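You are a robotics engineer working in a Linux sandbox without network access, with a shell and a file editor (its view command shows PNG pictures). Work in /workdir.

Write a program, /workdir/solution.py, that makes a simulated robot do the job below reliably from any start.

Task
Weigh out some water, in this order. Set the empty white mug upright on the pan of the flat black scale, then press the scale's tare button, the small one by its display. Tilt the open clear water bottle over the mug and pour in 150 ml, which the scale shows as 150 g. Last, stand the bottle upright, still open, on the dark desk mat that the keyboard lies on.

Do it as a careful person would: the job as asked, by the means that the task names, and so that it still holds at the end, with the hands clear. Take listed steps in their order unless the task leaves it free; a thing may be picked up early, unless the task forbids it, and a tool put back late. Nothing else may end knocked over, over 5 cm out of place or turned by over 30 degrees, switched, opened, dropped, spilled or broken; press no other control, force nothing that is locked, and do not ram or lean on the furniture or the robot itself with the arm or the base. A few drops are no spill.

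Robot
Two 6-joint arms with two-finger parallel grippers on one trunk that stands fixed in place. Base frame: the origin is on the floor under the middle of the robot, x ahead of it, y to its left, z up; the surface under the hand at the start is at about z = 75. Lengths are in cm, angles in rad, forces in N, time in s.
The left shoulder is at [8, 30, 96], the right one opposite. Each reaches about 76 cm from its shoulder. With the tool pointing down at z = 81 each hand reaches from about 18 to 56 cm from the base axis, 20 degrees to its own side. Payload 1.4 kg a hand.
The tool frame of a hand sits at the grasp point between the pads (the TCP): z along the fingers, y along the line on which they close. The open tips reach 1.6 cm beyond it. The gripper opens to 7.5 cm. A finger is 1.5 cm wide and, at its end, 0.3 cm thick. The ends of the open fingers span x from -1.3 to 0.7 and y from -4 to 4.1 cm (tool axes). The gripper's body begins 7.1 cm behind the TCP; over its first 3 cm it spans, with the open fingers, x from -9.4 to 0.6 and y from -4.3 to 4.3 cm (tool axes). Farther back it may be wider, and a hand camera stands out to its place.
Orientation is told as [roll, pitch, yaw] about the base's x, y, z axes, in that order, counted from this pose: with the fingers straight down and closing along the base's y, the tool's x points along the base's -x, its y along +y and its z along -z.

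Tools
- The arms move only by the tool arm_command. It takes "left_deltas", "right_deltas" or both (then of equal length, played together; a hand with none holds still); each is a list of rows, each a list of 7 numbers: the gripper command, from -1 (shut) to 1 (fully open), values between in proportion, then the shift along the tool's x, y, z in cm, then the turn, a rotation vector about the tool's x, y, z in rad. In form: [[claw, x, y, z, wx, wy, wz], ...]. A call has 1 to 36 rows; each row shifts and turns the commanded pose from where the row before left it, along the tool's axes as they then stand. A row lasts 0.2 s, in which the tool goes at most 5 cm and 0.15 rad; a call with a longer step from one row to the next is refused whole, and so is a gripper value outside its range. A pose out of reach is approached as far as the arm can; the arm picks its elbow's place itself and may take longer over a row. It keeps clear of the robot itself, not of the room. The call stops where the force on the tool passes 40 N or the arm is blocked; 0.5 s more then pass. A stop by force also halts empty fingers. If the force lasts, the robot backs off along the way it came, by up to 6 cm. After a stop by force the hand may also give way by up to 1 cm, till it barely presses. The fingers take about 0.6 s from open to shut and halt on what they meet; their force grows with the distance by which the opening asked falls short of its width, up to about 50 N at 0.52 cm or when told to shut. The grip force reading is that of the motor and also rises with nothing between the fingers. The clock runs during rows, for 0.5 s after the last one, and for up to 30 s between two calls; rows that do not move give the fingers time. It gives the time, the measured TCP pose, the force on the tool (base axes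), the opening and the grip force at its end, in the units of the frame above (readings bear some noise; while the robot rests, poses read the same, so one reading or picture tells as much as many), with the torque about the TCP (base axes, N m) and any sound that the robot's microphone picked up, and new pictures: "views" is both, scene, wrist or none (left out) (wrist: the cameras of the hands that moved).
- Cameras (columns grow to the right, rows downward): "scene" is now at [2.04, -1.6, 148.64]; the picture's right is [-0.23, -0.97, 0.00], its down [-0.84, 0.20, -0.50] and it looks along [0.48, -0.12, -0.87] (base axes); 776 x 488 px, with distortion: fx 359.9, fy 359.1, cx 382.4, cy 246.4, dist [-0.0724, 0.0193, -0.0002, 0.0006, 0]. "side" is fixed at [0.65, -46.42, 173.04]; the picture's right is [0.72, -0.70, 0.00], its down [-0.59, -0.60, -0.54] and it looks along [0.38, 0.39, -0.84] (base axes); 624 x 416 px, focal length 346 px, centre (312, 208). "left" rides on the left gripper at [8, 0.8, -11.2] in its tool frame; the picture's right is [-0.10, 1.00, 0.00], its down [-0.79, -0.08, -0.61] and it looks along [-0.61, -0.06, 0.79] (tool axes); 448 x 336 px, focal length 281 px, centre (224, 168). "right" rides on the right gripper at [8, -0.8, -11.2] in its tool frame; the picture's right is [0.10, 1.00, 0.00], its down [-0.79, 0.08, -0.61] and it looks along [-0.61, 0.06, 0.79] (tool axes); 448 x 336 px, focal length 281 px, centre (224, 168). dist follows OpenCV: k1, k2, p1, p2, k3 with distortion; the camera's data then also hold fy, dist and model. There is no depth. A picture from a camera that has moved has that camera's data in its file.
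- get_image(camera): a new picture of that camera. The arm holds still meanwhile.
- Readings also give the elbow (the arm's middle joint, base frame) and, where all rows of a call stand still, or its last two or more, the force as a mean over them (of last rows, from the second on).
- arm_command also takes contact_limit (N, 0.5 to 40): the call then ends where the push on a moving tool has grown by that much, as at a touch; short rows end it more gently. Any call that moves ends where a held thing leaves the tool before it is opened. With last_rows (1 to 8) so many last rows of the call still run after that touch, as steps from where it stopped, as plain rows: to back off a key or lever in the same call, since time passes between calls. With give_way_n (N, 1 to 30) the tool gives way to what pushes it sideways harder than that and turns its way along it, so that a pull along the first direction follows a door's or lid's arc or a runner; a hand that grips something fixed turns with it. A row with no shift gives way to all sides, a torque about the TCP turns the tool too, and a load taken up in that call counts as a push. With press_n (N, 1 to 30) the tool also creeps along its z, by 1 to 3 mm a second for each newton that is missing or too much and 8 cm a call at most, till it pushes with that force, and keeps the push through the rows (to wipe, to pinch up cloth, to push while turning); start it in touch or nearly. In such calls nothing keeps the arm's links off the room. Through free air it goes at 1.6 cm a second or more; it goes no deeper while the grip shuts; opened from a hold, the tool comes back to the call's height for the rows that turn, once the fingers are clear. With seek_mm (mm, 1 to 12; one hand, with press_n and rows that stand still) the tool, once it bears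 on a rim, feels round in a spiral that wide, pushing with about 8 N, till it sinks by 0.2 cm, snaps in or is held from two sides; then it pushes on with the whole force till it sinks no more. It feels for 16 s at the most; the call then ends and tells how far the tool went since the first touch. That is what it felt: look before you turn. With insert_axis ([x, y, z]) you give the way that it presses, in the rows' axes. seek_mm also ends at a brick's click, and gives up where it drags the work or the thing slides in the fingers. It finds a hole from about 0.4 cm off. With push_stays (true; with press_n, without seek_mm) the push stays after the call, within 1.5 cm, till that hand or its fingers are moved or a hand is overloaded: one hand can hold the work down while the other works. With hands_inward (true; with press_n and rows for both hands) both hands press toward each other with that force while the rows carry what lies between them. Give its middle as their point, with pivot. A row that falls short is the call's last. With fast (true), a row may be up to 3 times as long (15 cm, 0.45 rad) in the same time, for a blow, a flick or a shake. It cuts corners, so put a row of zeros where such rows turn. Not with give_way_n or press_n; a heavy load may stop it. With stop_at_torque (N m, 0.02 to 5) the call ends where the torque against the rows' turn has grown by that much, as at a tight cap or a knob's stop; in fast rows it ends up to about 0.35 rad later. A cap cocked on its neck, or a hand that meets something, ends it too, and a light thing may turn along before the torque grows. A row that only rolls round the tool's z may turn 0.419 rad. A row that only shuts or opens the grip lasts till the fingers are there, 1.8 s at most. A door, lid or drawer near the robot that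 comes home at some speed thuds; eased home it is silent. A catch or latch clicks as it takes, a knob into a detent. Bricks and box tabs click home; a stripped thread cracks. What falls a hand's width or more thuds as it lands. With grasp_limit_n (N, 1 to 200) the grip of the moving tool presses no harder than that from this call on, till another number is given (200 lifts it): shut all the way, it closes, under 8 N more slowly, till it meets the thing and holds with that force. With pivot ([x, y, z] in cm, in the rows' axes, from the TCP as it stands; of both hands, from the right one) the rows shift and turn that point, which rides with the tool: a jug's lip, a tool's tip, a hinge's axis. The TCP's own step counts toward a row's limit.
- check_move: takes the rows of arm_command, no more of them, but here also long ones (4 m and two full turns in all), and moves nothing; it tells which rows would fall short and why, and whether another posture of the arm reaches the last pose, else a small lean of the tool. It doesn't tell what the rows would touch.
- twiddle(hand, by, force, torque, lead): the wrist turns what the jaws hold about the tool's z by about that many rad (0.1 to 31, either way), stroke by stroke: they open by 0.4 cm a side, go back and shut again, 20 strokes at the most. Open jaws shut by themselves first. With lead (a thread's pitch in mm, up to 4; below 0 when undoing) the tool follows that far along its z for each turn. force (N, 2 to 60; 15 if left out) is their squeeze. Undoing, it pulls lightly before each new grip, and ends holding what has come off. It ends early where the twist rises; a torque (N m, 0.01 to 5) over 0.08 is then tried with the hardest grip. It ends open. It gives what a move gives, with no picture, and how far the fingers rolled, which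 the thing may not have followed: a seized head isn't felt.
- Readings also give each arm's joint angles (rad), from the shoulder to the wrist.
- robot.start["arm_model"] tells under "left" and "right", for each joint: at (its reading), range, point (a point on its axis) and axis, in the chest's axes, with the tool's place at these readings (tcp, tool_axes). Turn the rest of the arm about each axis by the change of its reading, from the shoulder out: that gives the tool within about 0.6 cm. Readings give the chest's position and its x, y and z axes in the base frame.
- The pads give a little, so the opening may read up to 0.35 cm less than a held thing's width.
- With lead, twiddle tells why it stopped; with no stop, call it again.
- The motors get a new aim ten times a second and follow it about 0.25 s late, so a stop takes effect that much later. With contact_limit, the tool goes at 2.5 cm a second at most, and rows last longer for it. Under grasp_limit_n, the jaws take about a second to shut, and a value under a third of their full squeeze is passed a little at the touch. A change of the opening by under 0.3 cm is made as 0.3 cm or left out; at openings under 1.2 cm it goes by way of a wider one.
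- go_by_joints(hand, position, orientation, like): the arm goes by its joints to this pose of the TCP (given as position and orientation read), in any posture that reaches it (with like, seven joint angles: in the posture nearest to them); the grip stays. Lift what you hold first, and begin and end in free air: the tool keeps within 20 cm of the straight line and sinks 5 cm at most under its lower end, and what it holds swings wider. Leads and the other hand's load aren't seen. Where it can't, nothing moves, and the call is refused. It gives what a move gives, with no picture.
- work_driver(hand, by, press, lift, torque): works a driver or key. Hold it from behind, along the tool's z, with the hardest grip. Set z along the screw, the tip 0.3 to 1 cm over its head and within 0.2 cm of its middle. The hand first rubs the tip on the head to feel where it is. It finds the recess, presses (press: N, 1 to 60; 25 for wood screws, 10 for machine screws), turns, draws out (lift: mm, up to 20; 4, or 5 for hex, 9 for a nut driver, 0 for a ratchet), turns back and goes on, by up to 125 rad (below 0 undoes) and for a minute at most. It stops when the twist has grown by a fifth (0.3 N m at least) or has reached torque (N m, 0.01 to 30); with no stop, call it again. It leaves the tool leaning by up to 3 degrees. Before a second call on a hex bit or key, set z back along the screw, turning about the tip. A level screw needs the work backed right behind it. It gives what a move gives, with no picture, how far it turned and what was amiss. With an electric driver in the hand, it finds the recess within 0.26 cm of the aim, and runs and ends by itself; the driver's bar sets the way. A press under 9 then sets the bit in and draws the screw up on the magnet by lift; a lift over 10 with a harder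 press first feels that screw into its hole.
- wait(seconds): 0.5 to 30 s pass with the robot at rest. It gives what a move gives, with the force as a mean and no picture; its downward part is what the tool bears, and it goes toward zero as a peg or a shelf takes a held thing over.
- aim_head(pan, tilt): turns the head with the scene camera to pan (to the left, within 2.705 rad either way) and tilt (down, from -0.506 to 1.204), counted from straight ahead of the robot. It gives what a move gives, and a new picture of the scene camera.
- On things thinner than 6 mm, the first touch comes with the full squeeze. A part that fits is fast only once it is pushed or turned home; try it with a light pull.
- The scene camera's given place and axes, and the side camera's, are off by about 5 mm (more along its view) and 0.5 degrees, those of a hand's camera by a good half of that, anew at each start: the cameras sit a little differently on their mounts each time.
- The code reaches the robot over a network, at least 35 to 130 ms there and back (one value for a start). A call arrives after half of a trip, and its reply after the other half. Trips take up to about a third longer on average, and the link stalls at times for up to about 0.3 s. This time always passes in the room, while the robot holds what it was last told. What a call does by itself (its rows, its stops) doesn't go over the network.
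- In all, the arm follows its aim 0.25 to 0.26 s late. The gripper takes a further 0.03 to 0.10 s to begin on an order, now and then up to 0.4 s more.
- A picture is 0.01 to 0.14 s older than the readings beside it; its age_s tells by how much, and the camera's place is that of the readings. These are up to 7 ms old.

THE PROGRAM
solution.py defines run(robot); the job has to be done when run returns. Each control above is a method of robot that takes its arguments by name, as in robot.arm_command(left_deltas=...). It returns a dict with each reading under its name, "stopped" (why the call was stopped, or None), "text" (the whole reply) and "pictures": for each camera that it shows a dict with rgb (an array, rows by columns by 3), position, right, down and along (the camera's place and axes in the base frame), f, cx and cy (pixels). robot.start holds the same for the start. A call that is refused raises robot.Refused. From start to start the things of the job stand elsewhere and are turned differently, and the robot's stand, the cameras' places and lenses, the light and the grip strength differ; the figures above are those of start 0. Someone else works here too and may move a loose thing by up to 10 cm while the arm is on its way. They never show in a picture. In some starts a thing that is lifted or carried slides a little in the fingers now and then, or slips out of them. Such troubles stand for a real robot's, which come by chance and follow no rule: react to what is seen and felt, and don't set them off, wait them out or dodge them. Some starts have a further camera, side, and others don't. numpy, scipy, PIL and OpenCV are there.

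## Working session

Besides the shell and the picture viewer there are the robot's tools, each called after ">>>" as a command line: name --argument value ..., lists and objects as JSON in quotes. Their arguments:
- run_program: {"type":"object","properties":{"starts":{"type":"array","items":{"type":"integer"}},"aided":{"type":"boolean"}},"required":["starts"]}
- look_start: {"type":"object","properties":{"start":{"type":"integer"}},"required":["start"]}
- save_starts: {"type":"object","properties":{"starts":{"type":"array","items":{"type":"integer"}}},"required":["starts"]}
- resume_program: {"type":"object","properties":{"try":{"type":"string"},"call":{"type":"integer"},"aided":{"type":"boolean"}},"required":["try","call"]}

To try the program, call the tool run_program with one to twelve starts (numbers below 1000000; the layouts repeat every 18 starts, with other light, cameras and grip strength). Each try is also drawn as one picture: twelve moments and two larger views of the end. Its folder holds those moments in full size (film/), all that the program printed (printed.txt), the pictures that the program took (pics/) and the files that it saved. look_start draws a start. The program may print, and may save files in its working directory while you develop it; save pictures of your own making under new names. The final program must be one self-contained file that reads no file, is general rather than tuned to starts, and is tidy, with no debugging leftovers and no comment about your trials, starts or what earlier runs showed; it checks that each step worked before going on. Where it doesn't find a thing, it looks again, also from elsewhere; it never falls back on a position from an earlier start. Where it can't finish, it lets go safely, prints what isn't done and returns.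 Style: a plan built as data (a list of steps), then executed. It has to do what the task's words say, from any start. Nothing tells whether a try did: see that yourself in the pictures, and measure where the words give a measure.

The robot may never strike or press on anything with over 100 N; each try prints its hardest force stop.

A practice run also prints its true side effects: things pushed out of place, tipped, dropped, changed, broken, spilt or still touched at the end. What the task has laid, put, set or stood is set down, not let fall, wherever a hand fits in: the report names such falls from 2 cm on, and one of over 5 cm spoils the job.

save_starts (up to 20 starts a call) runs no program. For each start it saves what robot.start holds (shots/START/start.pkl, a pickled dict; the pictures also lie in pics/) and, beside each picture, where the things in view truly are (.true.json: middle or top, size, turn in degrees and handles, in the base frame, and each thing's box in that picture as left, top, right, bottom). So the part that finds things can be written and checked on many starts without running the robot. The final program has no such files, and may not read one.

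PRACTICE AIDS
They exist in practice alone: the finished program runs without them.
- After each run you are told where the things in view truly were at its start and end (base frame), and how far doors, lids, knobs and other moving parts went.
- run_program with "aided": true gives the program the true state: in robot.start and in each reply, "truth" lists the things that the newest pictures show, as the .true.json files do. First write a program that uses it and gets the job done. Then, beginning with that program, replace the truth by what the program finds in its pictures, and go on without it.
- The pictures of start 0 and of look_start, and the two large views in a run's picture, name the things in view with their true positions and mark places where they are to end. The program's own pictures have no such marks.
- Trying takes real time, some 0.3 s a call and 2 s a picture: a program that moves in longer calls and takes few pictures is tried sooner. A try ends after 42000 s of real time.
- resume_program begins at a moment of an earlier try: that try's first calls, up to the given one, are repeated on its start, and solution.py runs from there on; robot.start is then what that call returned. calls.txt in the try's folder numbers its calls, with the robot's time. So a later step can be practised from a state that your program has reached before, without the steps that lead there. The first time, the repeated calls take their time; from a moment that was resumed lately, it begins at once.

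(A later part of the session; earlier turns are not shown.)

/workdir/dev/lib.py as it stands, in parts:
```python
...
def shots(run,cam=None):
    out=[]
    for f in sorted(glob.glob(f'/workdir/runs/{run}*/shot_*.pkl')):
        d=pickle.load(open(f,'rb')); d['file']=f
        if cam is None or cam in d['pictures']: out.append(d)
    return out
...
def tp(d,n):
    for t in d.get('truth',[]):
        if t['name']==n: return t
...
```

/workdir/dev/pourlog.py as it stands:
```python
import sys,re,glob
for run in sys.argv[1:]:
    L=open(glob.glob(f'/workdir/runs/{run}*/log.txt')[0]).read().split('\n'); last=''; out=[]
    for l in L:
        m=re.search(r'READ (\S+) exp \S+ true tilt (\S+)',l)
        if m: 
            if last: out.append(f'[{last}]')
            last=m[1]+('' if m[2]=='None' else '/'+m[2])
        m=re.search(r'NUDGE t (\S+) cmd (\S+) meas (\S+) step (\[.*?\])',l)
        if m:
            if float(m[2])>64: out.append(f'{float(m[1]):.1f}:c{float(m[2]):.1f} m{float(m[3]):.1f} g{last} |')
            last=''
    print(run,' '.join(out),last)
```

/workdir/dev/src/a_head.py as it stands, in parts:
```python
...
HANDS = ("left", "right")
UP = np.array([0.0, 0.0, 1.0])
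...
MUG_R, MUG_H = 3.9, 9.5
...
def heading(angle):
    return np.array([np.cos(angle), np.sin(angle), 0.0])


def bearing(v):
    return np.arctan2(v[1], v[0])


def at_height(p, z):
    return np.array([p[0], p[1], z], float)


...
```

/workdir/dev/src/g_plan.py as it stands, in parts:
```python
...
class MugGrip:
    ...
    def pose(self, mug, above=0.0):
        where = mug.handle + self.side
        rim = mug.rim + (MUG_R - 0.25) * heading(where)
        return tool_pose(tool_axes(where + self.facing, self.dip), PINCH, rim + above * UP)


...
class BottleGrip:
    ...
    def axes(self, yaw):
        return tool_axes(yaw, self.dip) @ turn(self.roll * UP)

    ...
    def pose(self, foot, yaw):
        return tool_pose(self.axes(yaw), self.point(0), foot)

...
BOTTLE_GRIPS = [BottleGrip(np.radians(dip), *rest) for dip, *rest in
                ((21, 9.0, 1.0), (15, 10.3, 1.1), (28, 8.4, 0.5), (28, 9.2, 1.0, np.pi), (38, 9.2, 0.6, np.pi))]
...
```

```bash
cd /workdir/dev; cat > t19.py <<'E'
from lib import *
for run in sys.argv[1:]:
  S=[d for d in shots(run) if 'pour_water' in d['tag'] and tp(d,'water bottle') and tp(d,'mug') and tp(d,'water bottle')['tilt']>30]; last=-9; out=[]
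  for d in S:
    t,m=tp(d,'water bottle'),tp(d,'mug')
    if t['tilt']<last+7: continue
    last=t['tilt']; res=[]
    rim=at_height(np.array(m['centre'])-1.9*heading(np.radians(m['yaw'])),76.8+MUG_H)
    for h in HANDS:
      P=geo.pose(d,h)
      if np.linalg.norm(P[:3,3]-t['centre'])>6: continue
      for g in (BOTTLE_GRIPS[0],BOTTLE_GRIPS[3]):
        tw=bearing(P[:3,:3]@g.axes(0)[2]); a=np.sin(np.radians(last))*heading(tw)+np.cos(np.radians(last))*UP
        e=np.array(t['centre'])+10.65*a-rim; res.append((np.hypot(*e[:2]),f"{last}: {e@heading(tw):.1f},{e@heading(tw+np.pi/2):.1f},{e[2]:.1f}"))
    if res: out.append(min(res)[1])
  print(run,'along,across,up ',' | '.join(out))
E
python3 t19.py 014_start1{1,2,3,4,5,6,7} 012_start{0,2,7,8,9}; python3 pourlog.py 014_start12 014_start15 | cut -c1-600
```

```text
014_start11 along,across,up  61: -2.5,-1.7,9.5 | 68: -1.3,0.5,8.6 | 76: -1.3,0.5,8.1 | 83: -1.3,0.3,7.6
014_start12 along,across,up  60: -0.5,-2.5,10.8 | 68: -1.1,0.4,8.5 | 76: -1.2,0.3,7.5 | 83: -1.1,0.2,7.1
014_start13 along,across,up  60: -2.1,0.0,8.4 | 68: -1.0,0.8,5.5 | 76: -1.0,1.0,5.1 | 83: -0.7,1.0,4.8
014_start14 along,across,up  64: -0.1,-0.3,9.5 | 72: -0.6,-1.1,8.7 | 80: -0.6,-1.0,7.8
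014_start15 along,across,up  61: -0.8,-0.3,10.5 | 69: -0.9,0.1,9.1 | 76: -0.8,0.2,7.9 | 83: -1.0,-0.0,7.6
014_start16 along,across,up  60: -1.4,0.9,9.0 | 68: -0.1,0.6,8.6 | 76: -0.0,0.8,7.8 | 83: -0.2,0.6,7.8
014_start17 along,across,up  68: 0.6,-2.9,10.7 | 75: -1.2,-0.2,8.5 | 82: -1.2,-0.1,7.4
012_start0 along,across,up  63: -2.3,-1.0,7.5 | 71: -2.4,0.3,4.9 | 79: -2.2,0.4,4.1 | 86: -2.3,0.5,3.9
012_start2 along,across,up  61: -1.6,-0.5,7.8 | 68: -1.0,-0.2,5.9 | 76: -0.8,-0.4,4.4 | 83: -0.8,-0.4,3.9
012_start7 along,across,up  61: -0.0,-0.3,9.2 | 68: -1.3,1.2,6.1 | 76: -1.0,0.9,4.6 | 83: -1.2,0.7,3.7
012_start8 along,across,up  58: -0.4,-0.0,9.7 | 65: -0.5,1.2,5.9 | 73: -0.6,1.1,4.8 | 81: -0.5,1.0,4.1
012_start9 along,across,up  64: -1.2,0.3,6.2 | 72: -0.3,0.6,4.7 | 80: -0.2,0.6,3.3
014_start12 [None/0] [300/0] [0/0] [0/0] [0/0] [0/0] [0/5] [0/60] [0/60] [0/60] 133.9:c65.1 m64.9 g0/64 | 135.2:c67.2 m66.9 g0/66 | 136.3:c69.4 m68.8 g0/68 | 137.4:c71.0 m70.5 g0/69 | 138.5:c72.8 m72.8 g0/72 | 139.7:c74.8 m74.8 g0/74 | 140.8:c76.7 m76.8 g0/76 | 141.9:c78.7 m78.7 g0/78 | 143.0:c80.7 m80.9 g9/80 | 144.2:c80.7 m80.9 g17/80 | 145.3:c82.3 m82.6 g30/81 | 146.4:c82.2 m82.6 g41/81 | 147.6:c83.9 m83.8 g52/83 | 148.7:c84.4 m84.8 g67/84 | 149.8:c84.9 m85.4 g84/84 | 150.9:c85.3 m85.8 g97/85 | 152.0:c86.2 m86.6 g111/86 | 153.1:c86.2 m86.7 g123/86 | 154.3:c86.2 m86.7 g130/86 | 155.4:c86.2 m
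014_start15 [300/0] [0/0] [0/0] [0/0] [0/0] [0/1] [0/61] [0/61] [0/61] 119.9:c65.5 m66.1 g0/64 | 120.8:c67.8 m68.4 g0/67 | 121.8:c69.8 m70.4 g0/69 | 122.7:c71.3 m71.9 g0/70 | 123.7:c73.2 m74.1 g0/72 | 124.6:c75.2 m76.1 g0/74 | 125.6:c77.0 m78.0 g0/76 | 126.5:c79.3 m80.3 g0/78 | 127.5:c81.0 m82.2 g11/80 | 128.5:c81.7 m83.1 g23/81 | 129.4:c82.2 m83.4 g35/81 | 130.4:c82.5 m83.6 g42/82 | 131.3:c83.1 m84.4 g53/82 | 132.3:c83.6 m84.9 g62/83 | 133.2:c84.3 m85.5 g73/83 | 134.3:c84.7 m86.1 g85/84 | 135.2:c85.7 m86.8 g95/85 | 136.2:c85.7 m86.8 g107/85 | 137.2:c86.2 m87.5 g116/85 | 138.2:c86.4 m87.6 g125
```

View /workdir/runs/014_start12/film.png

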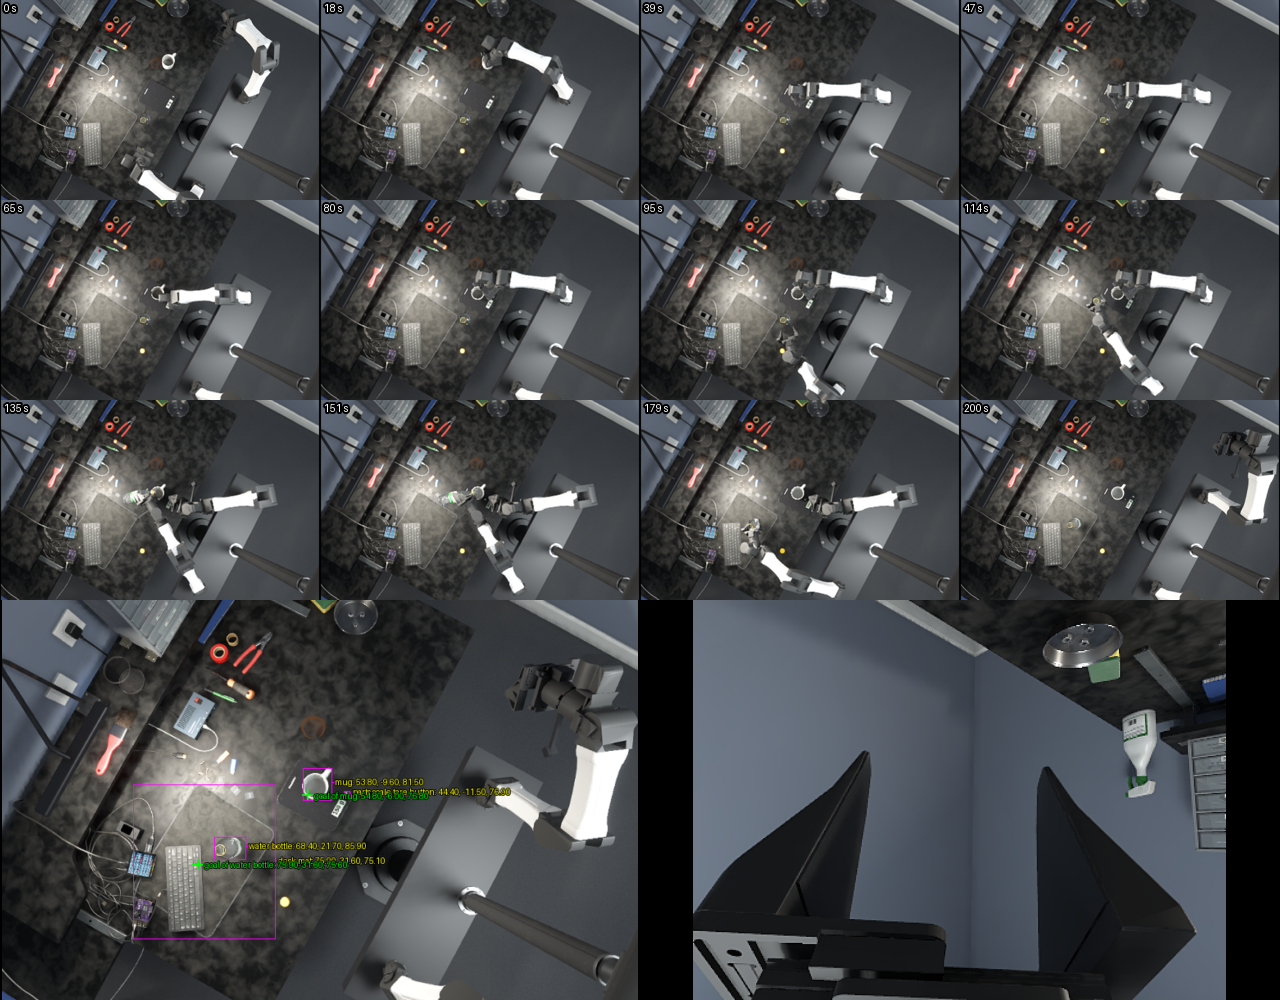

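>>> run_program --starts '[46,37,39,40,41,42]' --aided true

```text
start 46: the program ran to its end; ended at 245 s after 166 calls; force stops 0; side effects: none; picture: runs/015_start46/film.png
truly, at the start (base frame, cm): mug middle [52.9, 8.7, 79.7], turned 123.0 degrees; parts scale pan top [39.5, 31.0, 76.8], turned -45.0 degrees; parts scale tare button middle [36.0, 19.7, 76.9], slid to -0.0 (shut 0.0, open 0.2); water bottle middle [17.0, 51.0, 85.6], turned 156.0 degrees; desk mat middle [27.8, 72.4, 75.1], turned -48.0 degrees; parts scale middle [38.2, 29.7, 75.9], turned -45.0 degrees; memory card middle [44.5, 51.3, 75.1], turned -5.0 degrees; memory card middle [47.7, 55.3, 75.1], turned -63.0 degrees; blue backup stick middle [55.7, 53.9, 75.4], turned 65.0 degrees; spare drive middle [52.2, 59.3, 75.1], turned -21.0 degrees; orange rescue stick middle [59.7, 56.5, 75.4], turned 30.0 degrees; lid middle [7.1, 49.5, 75.6], turned -45.0 degrees
truly, at the end (base frame, cm): mug middle [41.7, 31.7, 81.5], turned 58.0 degrees; parts scale pan top [39.5, 31.0, 76.8], turned -45.0 degrees; parts scale tare button middle [36.0, 19.7, 76.9], slid to -0.0 (shut 0.0, open 0.2); water bottle middle [18.5, 51.5, 85.7], turned 156.0 degrees; desk mat middle [27.8, 72.4, 75.1], turned -48.0 degrees; lid middle [7.1, 49.5, 75.6], turned -45.0 degrees
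truly, parts that move: parts scale tare button slides from 0 (shut) to 2 (open) mm: -0 at the start, -0 to 2 on the way, -0 at the end; top pedestal drawer slides from 0 (shut) to 455 (open) mm: 0 at the start, 0 to 0 on the way, 0 at the end; space bar slides from 0 (shut) to 2 (open) mm: -0 at the start, -0 to -0 on the way, -0 at the end; Alt Gr key slides from 0 (shut) to 2 (open) mm: -0 at the start, -0 to -0 on the way, -0 at the end; V key slides from 0 (shut) to 2 (open) mm: -0 at the start, -0 to -0 on the way, -0 at the end; C key slides from 0 (shut) to 2 (open) mm: -0 at the start, -0 to -0 on the way, -0 at the end; B key slides from 0 (shut) to 2 (open) mm: -0 at the start, -0 to -0 on the way, -0 at the end; N key slides from 0 (shut) to 2 (open) mm: -0 at the start, -0 to -0 on the way, -0 at the end
Could not pour in 150 g: the left hand finds no free way for its load.
Could not find the scale, the mug, the bottle and the mat: the left hand did not get where it should.
Could not pour in 150 g: the left hand finds no free way for its load.
Could not bring a camera over the display: no place is found from which the display and the mug show.
Could not bring a camera over the display: no place is found from which the display and the mug show.
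Could not bring a camera over the display: no place is found from which the display and the mug show.
Could not bring a camera over the display: no place is found from which the display and the mug show.
Not done: find the scale, the mug, the bottle and the mat; bring a camera over the display; pick up the bottle; pour in 150 g; stand the bottle on the mat; draw the hands clear.

start 37: the program ran to its end; ended at 189 s after 195 calls; force stops 0; side effects: none; picture: runs/015_start37/film.png
truly, at the start (base frame, cm): mug middle [47.3, -23.6, 79.7], turned -47.0 degrees; parts scale pan top [44.8, -1.0, 76.8], turned -90.0 degrees; parts scale tare button middle [34.4, -6.5, 76.9], slid to -0.0 (shut 0.0, open 0.2); water bottle middle [42.4, 16.8, 85.6], turned -88.0 degrees; desk mat middle [65.9, 36.5, 75.1], turned -93.0 degrees; lid middle [35.0, 35.0, 75.6], turned -90.0 degrees; space bar middle [62.4, 45.8, 76.2], slid to -0.0 (shut 0.0, open 0.2); Alt Gr key middle [65.5, 40.8, 76.2], slid to -0.0 (shut 0.0, open 0.2); right Ctrl key middle [66.7, 39.0, 76.2], slid to -0.0 (shut 0.0, open 0.2); left arrow key middle [67.3, 37.2, 76.2], slid to -0.0 (shut 0.0, open 0.2); Alt key middle [59.4, 50.6, 76.2], slid to -0.0 (shut 0.0, open 0.2); down arrow key middle [68.2, 35.6, 76.2], slid to -0.0 (shut 0.0, open 0.2); Menu key middle [58.4, 52.2, 76.1], slid to -0.0 (shut 0.0, open 0.2); N key middle [64.9, 45.2, 76.4], slid to -0.0 (shut 0.0, open 0.2); B key middle [63.9, 46.7, 76.4], slid to -0.0 (shut 0.0, open 0.2); M key middle [65.9, 43.6, 76.4], slid to -0.0 (shut 0.0, open 0.2)
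truly, at the end (base frame, cm): mug middle [46.5, -2.3, 81.5], turned -42.0 degrees; parts scale pan top [44.8, -1.0, 76.8], turned -90.0 degrees; parts scale tare button middle [34.4, -6.5, 76.9], slid to -0.0 (shut 0.0, open 0.2); water bottle middle [59.6, 27.1, 85.9], turned -83.0 degrees; desk mat middle [65.9, 36.5, 75.1], turned -93.0 degrees
truly, parts that move: parts scale tare button slides from 0 (shut) to 2 (open) mm: -0 at the start, -0 to 2 on the way, -0 at the end; space bar slides from 0 (shut) to 2 (open) mm: -0 at the start, -0 to -0 on the way, -0 at the end; Alt Gr key slides from 0 (shut) to 2 (open) mm: -0 at the start, -0 to -0 on the way, -0 at the end; right Ctrl key slides from 0 (shut) to 2 (open) mm: -0 at the start, -0 to -0 on the way, -0 at the end; left arrow key slides from 0 (shut) to 2 (open) mm: -0 at the start, -0 to -0 on the way, -0 at the end; Alt key slides from 0 (shut) to 2 (open) mm: -0 at the start, -0 to -0 on the way, -0 at the end; down arrow key slides from 0 (shut) to 2 (open) mm: -0 at the start, -0 to -0 on the way, -0 at the end; Menu key slides from 0 (shut) to 2 (open) mm: -0 at the start, -0 to -0 on the way, -0 at the end
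Done; the scale shows 150 g.

start 39: the program ran to its end; ended at 202 s after 213 calls; force stops 0; side effects: none; picture: runs/015_start39/film.png
truly, at the start (base frame, cm): mug middle [46.4, -31.2, 79.7], turned -120.0 degrees; parts scale pan top [54.8, -1.0, 76.8], turned -90.0 degrees; parts scale tare button middle [44.4, -6.5, 76.9], slid to -0.0 (shut 0.0, open 0.2); water bottle middle [38.9, 27.2, 85.6], turned 48.0 degrees; desk mat middle [75.9, 36.5, 75.1], turned -93.0 degrees; lid middle [45.0, 35.0, 75.6], turned -90.0 degrees; space bar middle [72.4, 45.8, 76.2], slid to -0.0 (shut 0.0, open 0.2); Alt Gr key middle [75.5, 40.8, 76.2], slid to -0.0 (shut 0.0, open 0.2); right Ctrl key middle [76.7, 39.0, 76.2], slid to -0.0 (shut 0.0, open 0.2); left arrow key middle [77.3, 37.2, 76.2], slid to -0.0 (shut 0.0, open 0.2); Alt key middle [69.4, 50.6, 76.2], slid to -0.0 (shut 0.0, open 0.2); down arrow key middle [78.2, 35.6, 76.2], slid to -0.0 (shut 0.0, open 0.2); Menu key middle [68.4, 52.2, 76.1], slid to -0.0 (shut 0.0, open 0.2); N key middle [74.9, 45.2, 76.4], slid to -0.0 (shut 0.0, open 0.2); B key middle [73.9, 46.7, 76.4], slid to -0.0 (shut 0.0, open 0.2); M key middle [75.9, 43.6, 76.4], slid to -0.0 (shut 0.0, open 0.2)
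truly, at the end (base frame, cm): mug middle [53.1, -0.4, 81.5], turned 164.0 degrees; parts scale pan top [54.8, -1.0, 76.8], turned -90.0 degrees; parts scale tare button middle [44.4, -6.5, 76.9], slid to -0.0 (shut 0.0, open 0.2); water bottle middle [70.6, 24.2, 85.9], turned 43.0 degrees; desk mat middle [75.9, 36.6, 75.1], turned -93.0 degrees
truly, parts that move: parts scale tare button slides from 0 (shut) to 2 (open) mm: -0 at the start, -0 to 2 on the way, -0 at the end; space bar slides from 0 (shut) to 2 (open) mm: -0 at the start, -0 to -0 on the way, -0 at the end; Alt Gr key slides from 0 (shut) to 2 (open) mm: -0 at the start, -0 to -0 on the way, -0 at the end; right Ctrl key slides from 0 (shut) to 2 (open) mm: -0 at the start, -0 to -0 on the way, -0 at the end; left arrow key slides from 0 (shut) to 2 (open) mm: -0 at the start, -0 to -0 on the way, -0 at the end; Alt key slides from 0 (shut) to 2 (open) mm: -0 at the start, -0 to -0 on the way, -0 at the end; down arrow key slides from 0 (shut) to 2 (open) mm: -0 at the start, -0 to -0 on the way, -0 at the end; Menu key slides from 0 (shut) to 2 (open) mm: -0 at the start, -0 to -0 on the way, -0 at the end
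Done; the scale shows 151 g.

start 40: the program ran to its end; ended at 227 s after 202 calls; force stops 0; side effects: none; picture: runs/015_start40/film.png
truly, at the start (base frame, cm): mug middle [42.8, -24.7, 79.7], turned 158.0 degrees; parts scale pan top [49.8, -6.0, 76.8], turned -90.0 degrees; parts scale tare button middle [39.4, -11.5, 76.9], slid to -0.0 (shut 0.0, open 0.2); water bottle middle [49.4, 15.1, 85.6], turned -69.0 degrees; desk mat middle [70.9, 31.5, 75.1], turned -93.0 degrees; lid middle [40.0, 30.0, 75.6], turned -90.0 degrees; parts scale middle [48.0, -6.0, 75.9], turned -90.0 degrees; Alt key middle [64.4, 45.6, 76.2], slid to -0.0 (shut 0.0, open 0.2); Menu key middle [63.4, 47.2, 76.1], slid to -0.0 (shut 0.0, open 0.2); FN key middle [62.4, 48.8, 76.1], slid to -0.0 (shut 0.0, open 0.2); space bar middle [67.4, 40.8, 76.2], slid to -0.0 (shut 0.0, open 0.2); left Ctrl key middle [61.3, 50.6, 76.1], slid to -0.0 (shut 0.0, open 0.2); X key middle [65.9, 46.5, 76.4], slid to -0.0 (shut 0.0, open 0.2); C key middle [66.9, 44.9, 76.4], slid to -0.0 (shut 0.0, open 0.2); Z key middle [64.9, 48.1, 76.4], slid to -0.0 (shut 0.0, open 0.2); V key middle [67.9, 43.3, 76.4], slid to -0.0 (shut 0.0, open 0.2)
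truly, at the end (base frame, cm): mug middle [50.2, -8.0, 81.5], turned -102.0 degrees; parts scale pan top [49.8, -6.0, 76.8], turned -90.0 degrees; parts scale tare button middle [39.4, -11.5, 76.9], slid to -0.0 (shut 0.0, open 0.2); water bottle middle [66.5, 21.5, 85.9], turned -67.0 degrees; desk mat middle [70.9, 31.5, 75.1], turned -93.0 degrees
truly, parts that move: parts scale tare button slides from 0 (shut) to 2 (open) mm: -0 at the start, -0 to 2 on the way, -0 at the end; Alt key slides from 0 (shut) to 2 (open) mm: -0 at the start, -0 to -0 on the way, -0 at the end; Menu key slides from 0 (shut) to 2 (open) mm: -0 at the start, -0 to -0 on the way, -0 at the end; FN key slides from 0 (shut) to 2 (open) mm: -0 at the start, -0 to -0 on the way, -0 at the end; space bar slides from 0 (shut) to 2 (open) mm: -0 at the start, -0 to -0 on the way, -0 at the end; left Ctrl key slides from 0 (shut) to 2 (open) mm: -0 at the start, -0 to -0 on the way, -0 at the end; X key slides from 0 (shut) to 2 (open) mm: -0 at the start, -0 to -0 on the way, -0 at the end; C key slides from 0 (shut) to 2 (open) mm: -0 at the start, -0 to -0 on the way, -0 at the end
Could not pick up the mug: the hand's camera does not see the mug where it should be.
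Done; the scale shows 149 g.

start 41: the program ran to its end; ended at 202 s after 233 calls; force stops 0; side effects: none; picture: runs/015_start41/film.png
truly, at the start (base frame, cm): mug middle [53.1, -20.6, 79.7], turned 57.0 degrees; parts scale pan top [49.8, -1.0, 76.8], turned -90.0 degrees; parts scale tare button middle [39.4, -6.5, 76.9], slid to -0.0 (shut 0.0, open 0.2); water bottle middle [45.5, 21.2, 85.6], turned 2.0 degrees; desk mat middle [70.9, 36.5, 75.1], turned -93.0 degrees; lid middle [40.0, 35.0, 75.6], turned -90.0 degrees; parts scale middle [48.0, -1.0, 75.9], turned -90.0 degrees; space bar middle [67.4, 45.8, 76.2], slid to -0.0 (shut 0.0, open 0.2); Alt key middle [64.4, 50.6, 76.2], slid to -0.0 (shut 0.0, open 0.2); Menu key middle [63.4, 52.2, 76.1], slid to -0.0 (shut 0.0, open 0.2); Alt Gr key middle [70.5, 40.8, 76.2], slid to -0.0 (shut 0.0, open 0.2); FN key middle [62.4, 53.8, 76.1], slid to -0.0 (shut 0.0, open 0.2); right Ctrl key middle [71.7, 39.0, 76.2], slid to -0.0 (shut 0.0, open 0.2); left arrow key middle [72.3, 37.2, 76.2], slid to -0.0 (shut 0.0, open 0.2); left Ctrl key middle [61.3, 55.6, 76.1], slid to -0.0 (shut 0.0, open 0.2); V key middle [67.9, 48.3, 76.4], slid to -0.0 (shut 0.0, open 0.2)
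truly, at the end (base frame, cm): mug middle [50.9, 0.0, 81.5], turned 22.0 degrees; parts scale pan top [49.8, -1.0, 76.8], turned -90.0 degrees; parts scale tare button middle [39.4, -6.5, 76.9], slid to -0.0 (shut 0.0, open 0.2); water bottle middle [66.3, 25.1, 85.9], turned 8.0 degrees; desk mat middle [70.9, 36.6, 75.1], turned -93.0 degrees
truly, parts that move: parts scale tare button slides from 0 (shut) to 2 (open) mm: -0 at the start, -0 to 2 on the way, -0 at the end; space bar slides from 0 (shut) to 2 (open) mm: -0 at the start, -0 to -0 on the way, -0 at the end; Alt key slides from 0 (shut) to 2 (open) mm: -0 at the start, -0 to -0 on the way, -0 at the end; Menu key slides from 0 (shut) to 2 (open) mm: -0 at the start, -0 to -0 on the way, -0 at the end; Alt Gr key slides from 0 (shut) to 2 (open) mm: -0 at the start, -0 to -0 on the way, -0 at the end; FN key slides from 0 (shut) to 2 (open) mm: -0 at the start, -0 to -0 on the way, -0 at the end; right Ctrl key slides from 0 (shut) to 2 (open) mm: -0 at the start, -0 to -0 on the way, -0 at the end; left arrow key slides from 0 (shut) to 2 (open) mm: -0 at the start, -0 to -0 on the way, -0 at the end
Done; the scale shows 150 g.

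start 42: the program ran to its end; ended at 196 s after 226 calls; force stops 0; side effects: none; picture: runs/015_start42/film.png
truly, at the start (base frame, cm): mug middle [59.1, -30.7, 79.7], turned -4.0 degrees; parts scale pan top [54.8, -11.0, 76.8], turned -90.0 degrees; parts scale tare button middle [44.4, -16.5, 76.9], slid to -0.0 (shut 0.0, open 0.2); water bottle middle [40.4, 11.4, 85.6], turned -86.0 degrees; desk mat middle [75.9, 26.5, 75.1], turned -93.0 degrees; lid middle [45.0, 25.0, 75.6], turned -90.0 degrees; left Ctrl key middle [66.3, 45.6, 76.1], slid to -0.0 (shut 0.0, open 0.2); FN key middle [67.4, 43.8, 76.1], slid to -0.0 (shut 0.0, open 0.2); Menu key middle [68.4, 42.2, 76.1], slid to -0.0 (shut 0.0, open 0.2); Alt key middle [69.4, 40.6, 76.2], slid to -0.0 (shut 0.0, open 0.2); left Shift key middle [68.3, 45.7, 76.3], slid to -0.0 (shut 0.0, open 0.2); Z key middle [69.9, 43.1, 76.4], slid to -0.0 (shut 0.0, open 0.2); space bar middle [72.4, 35.8, 76.2], slid to -0.0 (shut 0.0, open 0.2); X key middle [70.9, 41.5, 76.4], slid to -0.0 (shut 0.0, open 0.2); C key middle [71.9, 39.9, 76.4], slid to -0.0 (shut 0.0, open 0.2); V key middle [72.9, 38.3, 76.4], slid to -0.0 (shut 0.0, open 0.2)
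truly, at the end (base frame, cm): mug middle [56.2, -10.1, 81.5], turned 14.0 degrees; parts scale tare button middle [44.4, -16.5, 76.9], slid to -0.0 (shut 0.0, open 0.2); water bottle middle [68.5, 15.3, 85.9], turned -66.0 degrees; desk mat middle [75.9, 26.6, 75.1], turned -93.0 degrees
truly, parts that move: parts scale tare button slides from 0 (shut) to 2 (open) mm: -0 at the start, -0 to 2 on the way, -0 at the end; left Ctrl key slides from 0 (shut) to 2 (open) mm: -0 at the start, -0 to -0 on the way, -0 at the end; FN key slides from 0 (shut) to 2 (open) mm: -0 at the start, -0 to -0 on the way, -0 at the end; Menu key slides from 0 (shut) to 2 (open) mm: -0 at the start, -0 to -0 on the way, -0 at the end; Alt key slides from 0 (shut) to 2 (open) mm: -0 at the start, -0 to -0 on the way, -0 at the end; left Shift key slides from 0 (shut) to 2 (open) mm: -0 at the start, -0 to -0 on the way, -0 at the end; Z key slides from 0 (shut) to 2 (open) mm: -0 at the start, -0 to -0 on the way, -0 at the end; space bar slides from 0 (shut) to 2 (open) mm: -0 at the start, -0 to -0 on the way, -0 at the end
Done; the scale shows 153 g.
```

```bash
cd /workdir/dev; grep -v "SLIDE\|find_" ../runs/015_start46/log.txt | cut -c1-170 | sed -n '45,150p'
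```

```text
#49    locate panel_outline q 0.76 at [37.33 32.06 76.14] d [ 0.18 -0.02  0.02] rot [ 0.7  0.1 -0.4]
#50 t71.6 tare/press_tare/line l n2 [34.79 21.01 78.96] F [-1.   0.7  0.6] w 0.0 42.3 
#51 t72.4 tare/press_tare/line/settle l n1 [35.01 21.   78.97] F [-0.9 -0.4 -1.7] w 0.0 42.4 
#52 t73.2 tare/press_tare/line/settle l n1 [35.25 20.94 79.07] F [ 0.7 -0.8 -1.1] w 0.0 42.5 
#53 t74.0 tare/press_tare/line/settle l n1 [35.33 20.89 79.25] F [ 0.1  0.2 -1.5] w 0.0 42.0 
#54 t75.9 tare/press_tare l n6 [35.97 20.67 78.11] F [-3.9  0.4 12.2] w 0.0 42.9 
   TEXT ['heard: click']
#55 t77.7 tare/press_tare/line l n6 [34.91 21.03 81.15] F [ 0.5  0.6 -2.4] w 0.0 42.0 
#56 t78.9 tare/press_tare/line/settle l n3 [35.45 20.86 82.99] F [-1.8  0.3 -2.4] w 0.0 42.0 
#58    locate panel_outline q 0.76 at [37.22 32.03 76.13] d [-0.12 -0.03 -0.67] rot [0.1 0.1 0.2]
#58    READ 0 exp 0 true tilt 0
#61 t85.9 watch/rise l n11 [ 35.53  20.88 100.02] F [-1.5 -0.4 -1.6] w 0.0 42.4 
#62 t92.0 watch/raise_to/travel l n27 [ 20.16  48.06 116.94] F [ 1.4 -1.9  1.5] w 0.0 42.7 
#63 t100.5 watch/take_post/travel r n30 [20.91 11.99 96.83] F [ 0.7 -0.8  1. ] w 7.5 0.1 
#64    locate panel_outline q 0.95 at [38.68 30.63 75.71] d [ 1.35 -1.44 -1.09] rot [ 1.9  0.5 -5.3]
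#64    locate mug_outline q 0.59 at [39.45 29.61 76.08] d [-0.42 -0.63 -0.72] rot [0.9 0.9 0. ]
#64    READ 0 exp 0 true tilt 0
#66    READ 0 exp 0 true tilt 0
#68    READ 0 exp 0 true tilt 0
#71 t109.2 pick_bottle/travel l n21 [11.72 54.83 85.31] F [ 1.1 -1.8  1.3] w 7.5 0.0 
#72    locate bottle_outline q 0.74 at [18.15 51.87 76.95] d [0.6  1.57 1.95] rot [-5.3 -1.9 -0.1]
#73 t110.8 pick_bottle/close_in/line l n4 [11.4  56.79 86.1 ] F [ 0.6 -4.5  1.7] w 7.5 0.1 
#74 t111.6 pick_bottle/close_in/line/settle l n1 [11.76 56.86 86.11] F [-0.2 -2.   0.2] w 7.5 0.0 
#75 t112.5 pick_bottle/close_in/line/settle l n1 [11.76 56.86 86.11] F [-0.8 -1.7  0.5] w 7.5 0.1 
   TEXT ['left hand out of reach, approached as far as the arm can: row 1 (row 1: joint 4 at its end (1 is at the shoulder); short by 0.6 cm and 0.017 rad)']
#76 t113.3 pick_bottle/close_in/line/settle l n1 [11.81 57.   86.13] F [-0.6 -2.   0.6] w 7.5 0.1 
#77    locate bottle_outline q 0.71 at [18.27 51.92 77.19] d [0.12 0.05 0.24] rot [-6.2 -1.7 -0.3]
#78 t115.1 pick_bottle/close_in/line l n5 [14.81 55.25 86.31] F [ 0.4  3.1 -1.7] w 7.5 0.1 
#79    locate bottle_outline q 0.54 at [18.22 51.69 77.06] d [-0.05 -0.23 -0.13] rot [-5.5 -0.7 -0.3]
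#80 t117.5 pick_bottle/line l n8 [18.45 52.35 85.83] F [-2.1  2.9 -1.4] w 7.5 0.1 
#81 t119.9 pick_bottle/take/grip l n2 [18.5  52.22 85.85] F [-1.   1.4 -0.4] w 5.82 9.1 
#83 t121.8 pick_bottle/take/line l n6 [18.37 52.66 87.62] F [-0.1  0.9 -6.7] w 5.82 8.8 
#84 t123.0 pick_bottle/take/line/settle l n3 [18.29 52.26 89.2 ] F [-0.8  1.5 -6. ] w 5.82 8.5 
#86 t124.3 pick_bottle/take/settle l n2 [18.8  52.06 89.57] F [-1.   2.9 -5.3] w 5.82 8.5 
TROUBLE <run_path>.Trouble: the left hand finds no free way for its load
#88 t126.1 let_go/carry_to/carry l n2 [18.66 51.98 89.45] F [ 1.4 -3.9 -3.2] w 5.82 9.0 
#89 t126.9 let_go/carry_to/carry/settle l n1 [18.56 52.08 89.05] F [ 0.9 -3.2 -2.5] w 5.82 8.5 
#91 t129.2 let_go/lower l n7 [18.56 52.19 86.19] F [-0.3 -1.2 -2.1] w 5.82 8.6 
#92 t130.4 let_go/lower l n3 [18.82 52.1  85.92] F [ 0.1 -0.3  1.2] w 5.82 9.0 
#93 t131.6 let_go/release/grip l n2 [18.94 52.05 86.17] F [ 0.4 -0.1  1.1] w 7.5 0.0 
#94 t134.0 let_go/release/line l n10 [13.32 55.81 86.3 ] F [ 1.6 -6.   2.1] w 7.5 0.0 
   TEXT ['left hand out of reach, approached as far as the arm can: row 9 (row 9: joint 4 at its end (1 is at the shoulder); short by 0.6 cm and 0.0 rad)']
#95 t134.8 let_go/release/line/settle l n2 [13.1  55.9  86.24] F [ 1.3 -2.8  1.3] w 7.5 0.1 
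   TEXT ['left hand out of reach, approached as far as the arm can: row 1 (row 1: joint 4 at its end (1 is at the shoulder); short by 0.5 cm and 0.0 rad)']
#96 t135.8 let_go/release/line/settle l n2 [12.86 56.19 86.19] F [ 0.8 -2.4  1.6] w 7.5 0.0 
   TEXT ['left hand out of reach, approached as far as the arm can: row 2 (row 2: joint 4 at its end (1 is at the shoulder); short by 0.8 cm and 0.017 rad)']
#97 t139.4 survey/viewpoints/park/rise l n26 [ 14.14  60.92 101.97] F [ 2.2 -5.7 -2.2] w 7.5 0.0 
   TEXT ['left hand out of reach, approached as far as the arm can: row 15 (row 15: joint 4 at its end (1 is at the shoulder); short by 0.3 cm and 0.052 rad)']
TROUBLE <run_path>.Trouble: the left hand did not get where it should
#98 t140.9 survey/viewpoints/park/rise l n5 [ 14.29  62.39 103.51] F [ 0.3  0.5 -1. ] w 7.5 0.0 
#99 t142.6 survey/viewpoints/park/rise r n5 [ 20.96  12.18 101.76] F [ 1.1 -0.7 -3. ] w 7.5 0.1 
#100 t146.4 survey/viewpoints/park/raise_to/travel l n16 [ 20.18  47.49 116.97] F [0.  1.6 1.8] w 7.5 0.2 
#101 t152.6 survey/viewpoints/park/raise_to/travel r n28 [ 19.83 -48.28 117.11] F [ 2.3  1.4 -4.9] w 7.5 0.1 
FOUND missing [] scale (array([39.89, 30.26, 76.8 ]), 44) mug Mug(foot=array([41. , 30. , 76.8]), handle=np.float64(1.0471975511965976)) bottle [18.6 50.3 75. ]
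#106 t165.5 watch/take_post/travel r n29 [22.28 11.48 96.83] F [-0.1  0.3  2.5] w 7.5 0.0 
#107    locate panel_outline q 0.97 at [38.84 30.64 75.64] d [-1.06  0.38 -1.16] rot [0.8 0.7 0.8]
#107    locate mug_outline q 0.66 at [39.48 29.63 76.14] d [-1.52 -0.37 -0.66] rot [0.7 1.1 0.1]
#107    READ 0 exp 0 true tilt 0
#109    READ 0 exp 0 true tilt 0
#111    READ 0 exp 0 true tilt 0
#114 t174.1 pick_bottle/travel l n21 [12.66 55.29 85.68] F [ 2.1 -1.7  1.8] w 7.5 0.1 
#115 t175.1 pick_bottle/travel/settle l n2 [12.36 54.31 85.02] F [ 2.  -5.4  1.4] w 7.5 0.0 
#116    locate bottle_outline q 0.73 at [18.99 51.98 76.81] d [0.39 1.68 1.81] rot [-5.4 -1.7 -0.1]
#117 t177.0 pick_bottle/close_in/line l n5 [12.25 56.99 86.26] F [ 0.8 -3.8  1.4] w 7.5 0.1 
#118 t177.8 pick_bottle/close_in/line/settle l n1 [12.55 57.35 86.16] F [ 1.5 -7.6  2.7] w 7.5 0.0 
#119    locate bottle_outline q 0.66 at [19.24 51.9  77.03] d [ 0.25 -0.08  0.22] rot [-6.6 -1.4 -0.2]
#120 t179.6 pick_bottle/close_in/line l n5 [16.02 55.1  85.68] F [-1.2 -1.   0.7] w 7.5 0.0 
#121 t180.4 pick_bottle/close_in/line/settle l n1 [16.03 55.25 86.1 ] F [-1.6  2.7 -1.3] w 7.5 0.1 
#122    locate bottle_outline q 0.53 at [18.65 52.23 77.28] d [-0.59  0.34  0.25] rot [-2.   2.9  0.3]
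#123 t182.8 pick_bottle/line l n8 [19.35 52.08 86.32] F [-1.9  1.9 -0.6] w 7.5 0.0 
#124 t183.6 pick_bottle/line/settle l n1 [19.41 52.24 86.24] F [-0.9 -3.2  0.9] w 7.5 0.1 
#125 t185.8 pick_bottle/take/grip l n2 [19.4  52.12 86.24] F [-1.1 -1.5  0.2] w 5.86 9.2 
#127 t187.7 pick_bottle/take/line l n6 [19.39 52.75 87.86] F [ 0.2  1.3 -7.7] w 5.74 11.5 
#128 t188.9 pick_bottle/take/line/settle l n3 [19.29 52.23 89.53] F [ 1.6 -2.1 -5. ] w 5.74 12.0 
TROUBLE <run_path>.Trouble: the left hand finds no free way for its load
#131 t190.6 let_go/carry_to/carry l n1 [19.29 52.21 89.8 ] F [ 0.6 -2.5 -4.9] w 5.74 11.9 
#133 t193.0 let_go/lower l n7 [19.38 52.21 87.07] F [-0.5 -0.8 -2.3] w 5.74 11.8 
#134 t194.3 let_go/lower l n3 [19.46 52.03 86.4 ] F [ 0.1 -4.5  1.4] w 5.74 11.8 
#135 t195.7 let_go/lower l n4 [19.53 52.02 86.32] F [-0.2 -0.1  3.9] w 5.74 12.0 
#136 t196.9 let_go/release/grip l n2 [19.59 52.11 86.23] F [-0.1 -0.2  2.7] w 7.5 0.1 
#137 t199.4 let_go/release/line l n10 [13.25 56.71 87.16] F [ 2.2 -5.1  0.6] w 7.5 0.2 
#138 t202.4 survey/viewpoints/park/rise l n12 [ 14.43  61.09 102.57] F [ 0.6  0.1 -0.7] w 7.5 0.1 
#139 t204.1 survey/viewpoints/park/rise r n5 [ 22.22  11.41 101.39] F [-0.1  0.2 -2.9] w 7.5 0.1 
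#140 t205.0 survey/viewpoints/park/rise/settle r n2 [ 22.19  11.4  102.91] F [ 1.2  0.7 -1.4] w 7.5 0.0 
#141 t209.0 survey/viewpoints/park/raise_to/travel l n17 [ 19.99  47.69 117.13] F [ 0.2  0.5 -4.9] w 7.5 0.0 
#142 t215.2 survey/viewpoints/park/raise_to/travel r n28 [ 20.01 -48.15 116.86] F [ 3.2  0.2 -0.4] w 7.5 0.1 
FOUND missing [] scale (array([39.91, 30.24, 76.8 ]), 44) mug Mug(foot=array([41. , 30. , 76.8]), handle=np.float64(1.0471975511965976)) bottle [19.3 51.  75. ]
TROUBLE <run_path>.Trouble: no place is found from which the display and the mug show
#147 t222.0 survey/viewpoints/park/raise_to/travel l n1 [ 20.03  47.75 117.28] F [ 0.6 -0.2  1.9] w 7.5 0.0 
#148 t222.8 survey/viewpoints/park/raise_to/travel r n1 [ 19.97 -47.88 117.23] F [-2.1 -1.1 -4.2] w 7.5 0.0 
FOUND missing [] scale (array([39.85, 30.3 , 76.8 ]), 45) mug Mug(foot=array([41. , 30. , 76.8]), handle=np.float64(1.0471975511965976)) bottle [19.3 51.  75. ]
TROUBLE <run_path>.Trouble: no place is found from which the display and the mug show
#153 t229.2 survey/viewpoints/park/raise_to/travel l n1 [ 20.25  47.82 117.2 ] F [-1.5  1.1 -1.5] w 7.5 0.1 
#154 t230.0 survey/viewpoints/park/raise_to/travel r n1 [ 20.16 -47.67 117.27] F [-2.7 -1.7 -2.2] w 7.5 0.0 
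FOUND missing [] scale (array([39.86, 30.29, 76.8 ]), 44) mug Mug(foot=array([41. , 30. , 76.8]), handle=np.float64(1.0471975511965976)) bottle [19.3 51.  75. ]
TROUBLE <run_path>.Trouble: no place is found from which the display and the mug show
#159 t236.5 survey/viewpoints/park/raise_to/travel l n1 [ 20.27  47.82 117.21] F [-0.8  1.1  0.1] w 7.5 0.1 
#160 t237.2 survey/viewpoints/park/raise_to/travel r n1 [ 20.18 -47.78 117.17] F [ 0.3 -0.5  3.2] w 7.5 0.1 
FOUND missing [] scale (array([39.87, 30.27, 76.8 ]), 44) mug Mug(foot=array([41. , 30. , 76.8]), handle=np.float64(1.0471975511965976)) bottle [19.3 51.  75. ]
TROUBLE <run_path>.Trouble: no place is found from which the display and the mug show
#165 t243.7 park/raise_to/travel l n1 [ 20.2   47.96 117.17] F [ 1.6 -2.3 -3.2] w 7.5 0.0 
#166 t244.5 park/raise_to/travel r n1 [ 20.17 -47.85 117.1 ] F [-0.1  1.1 -2.9] w 7.5 0.0 
```

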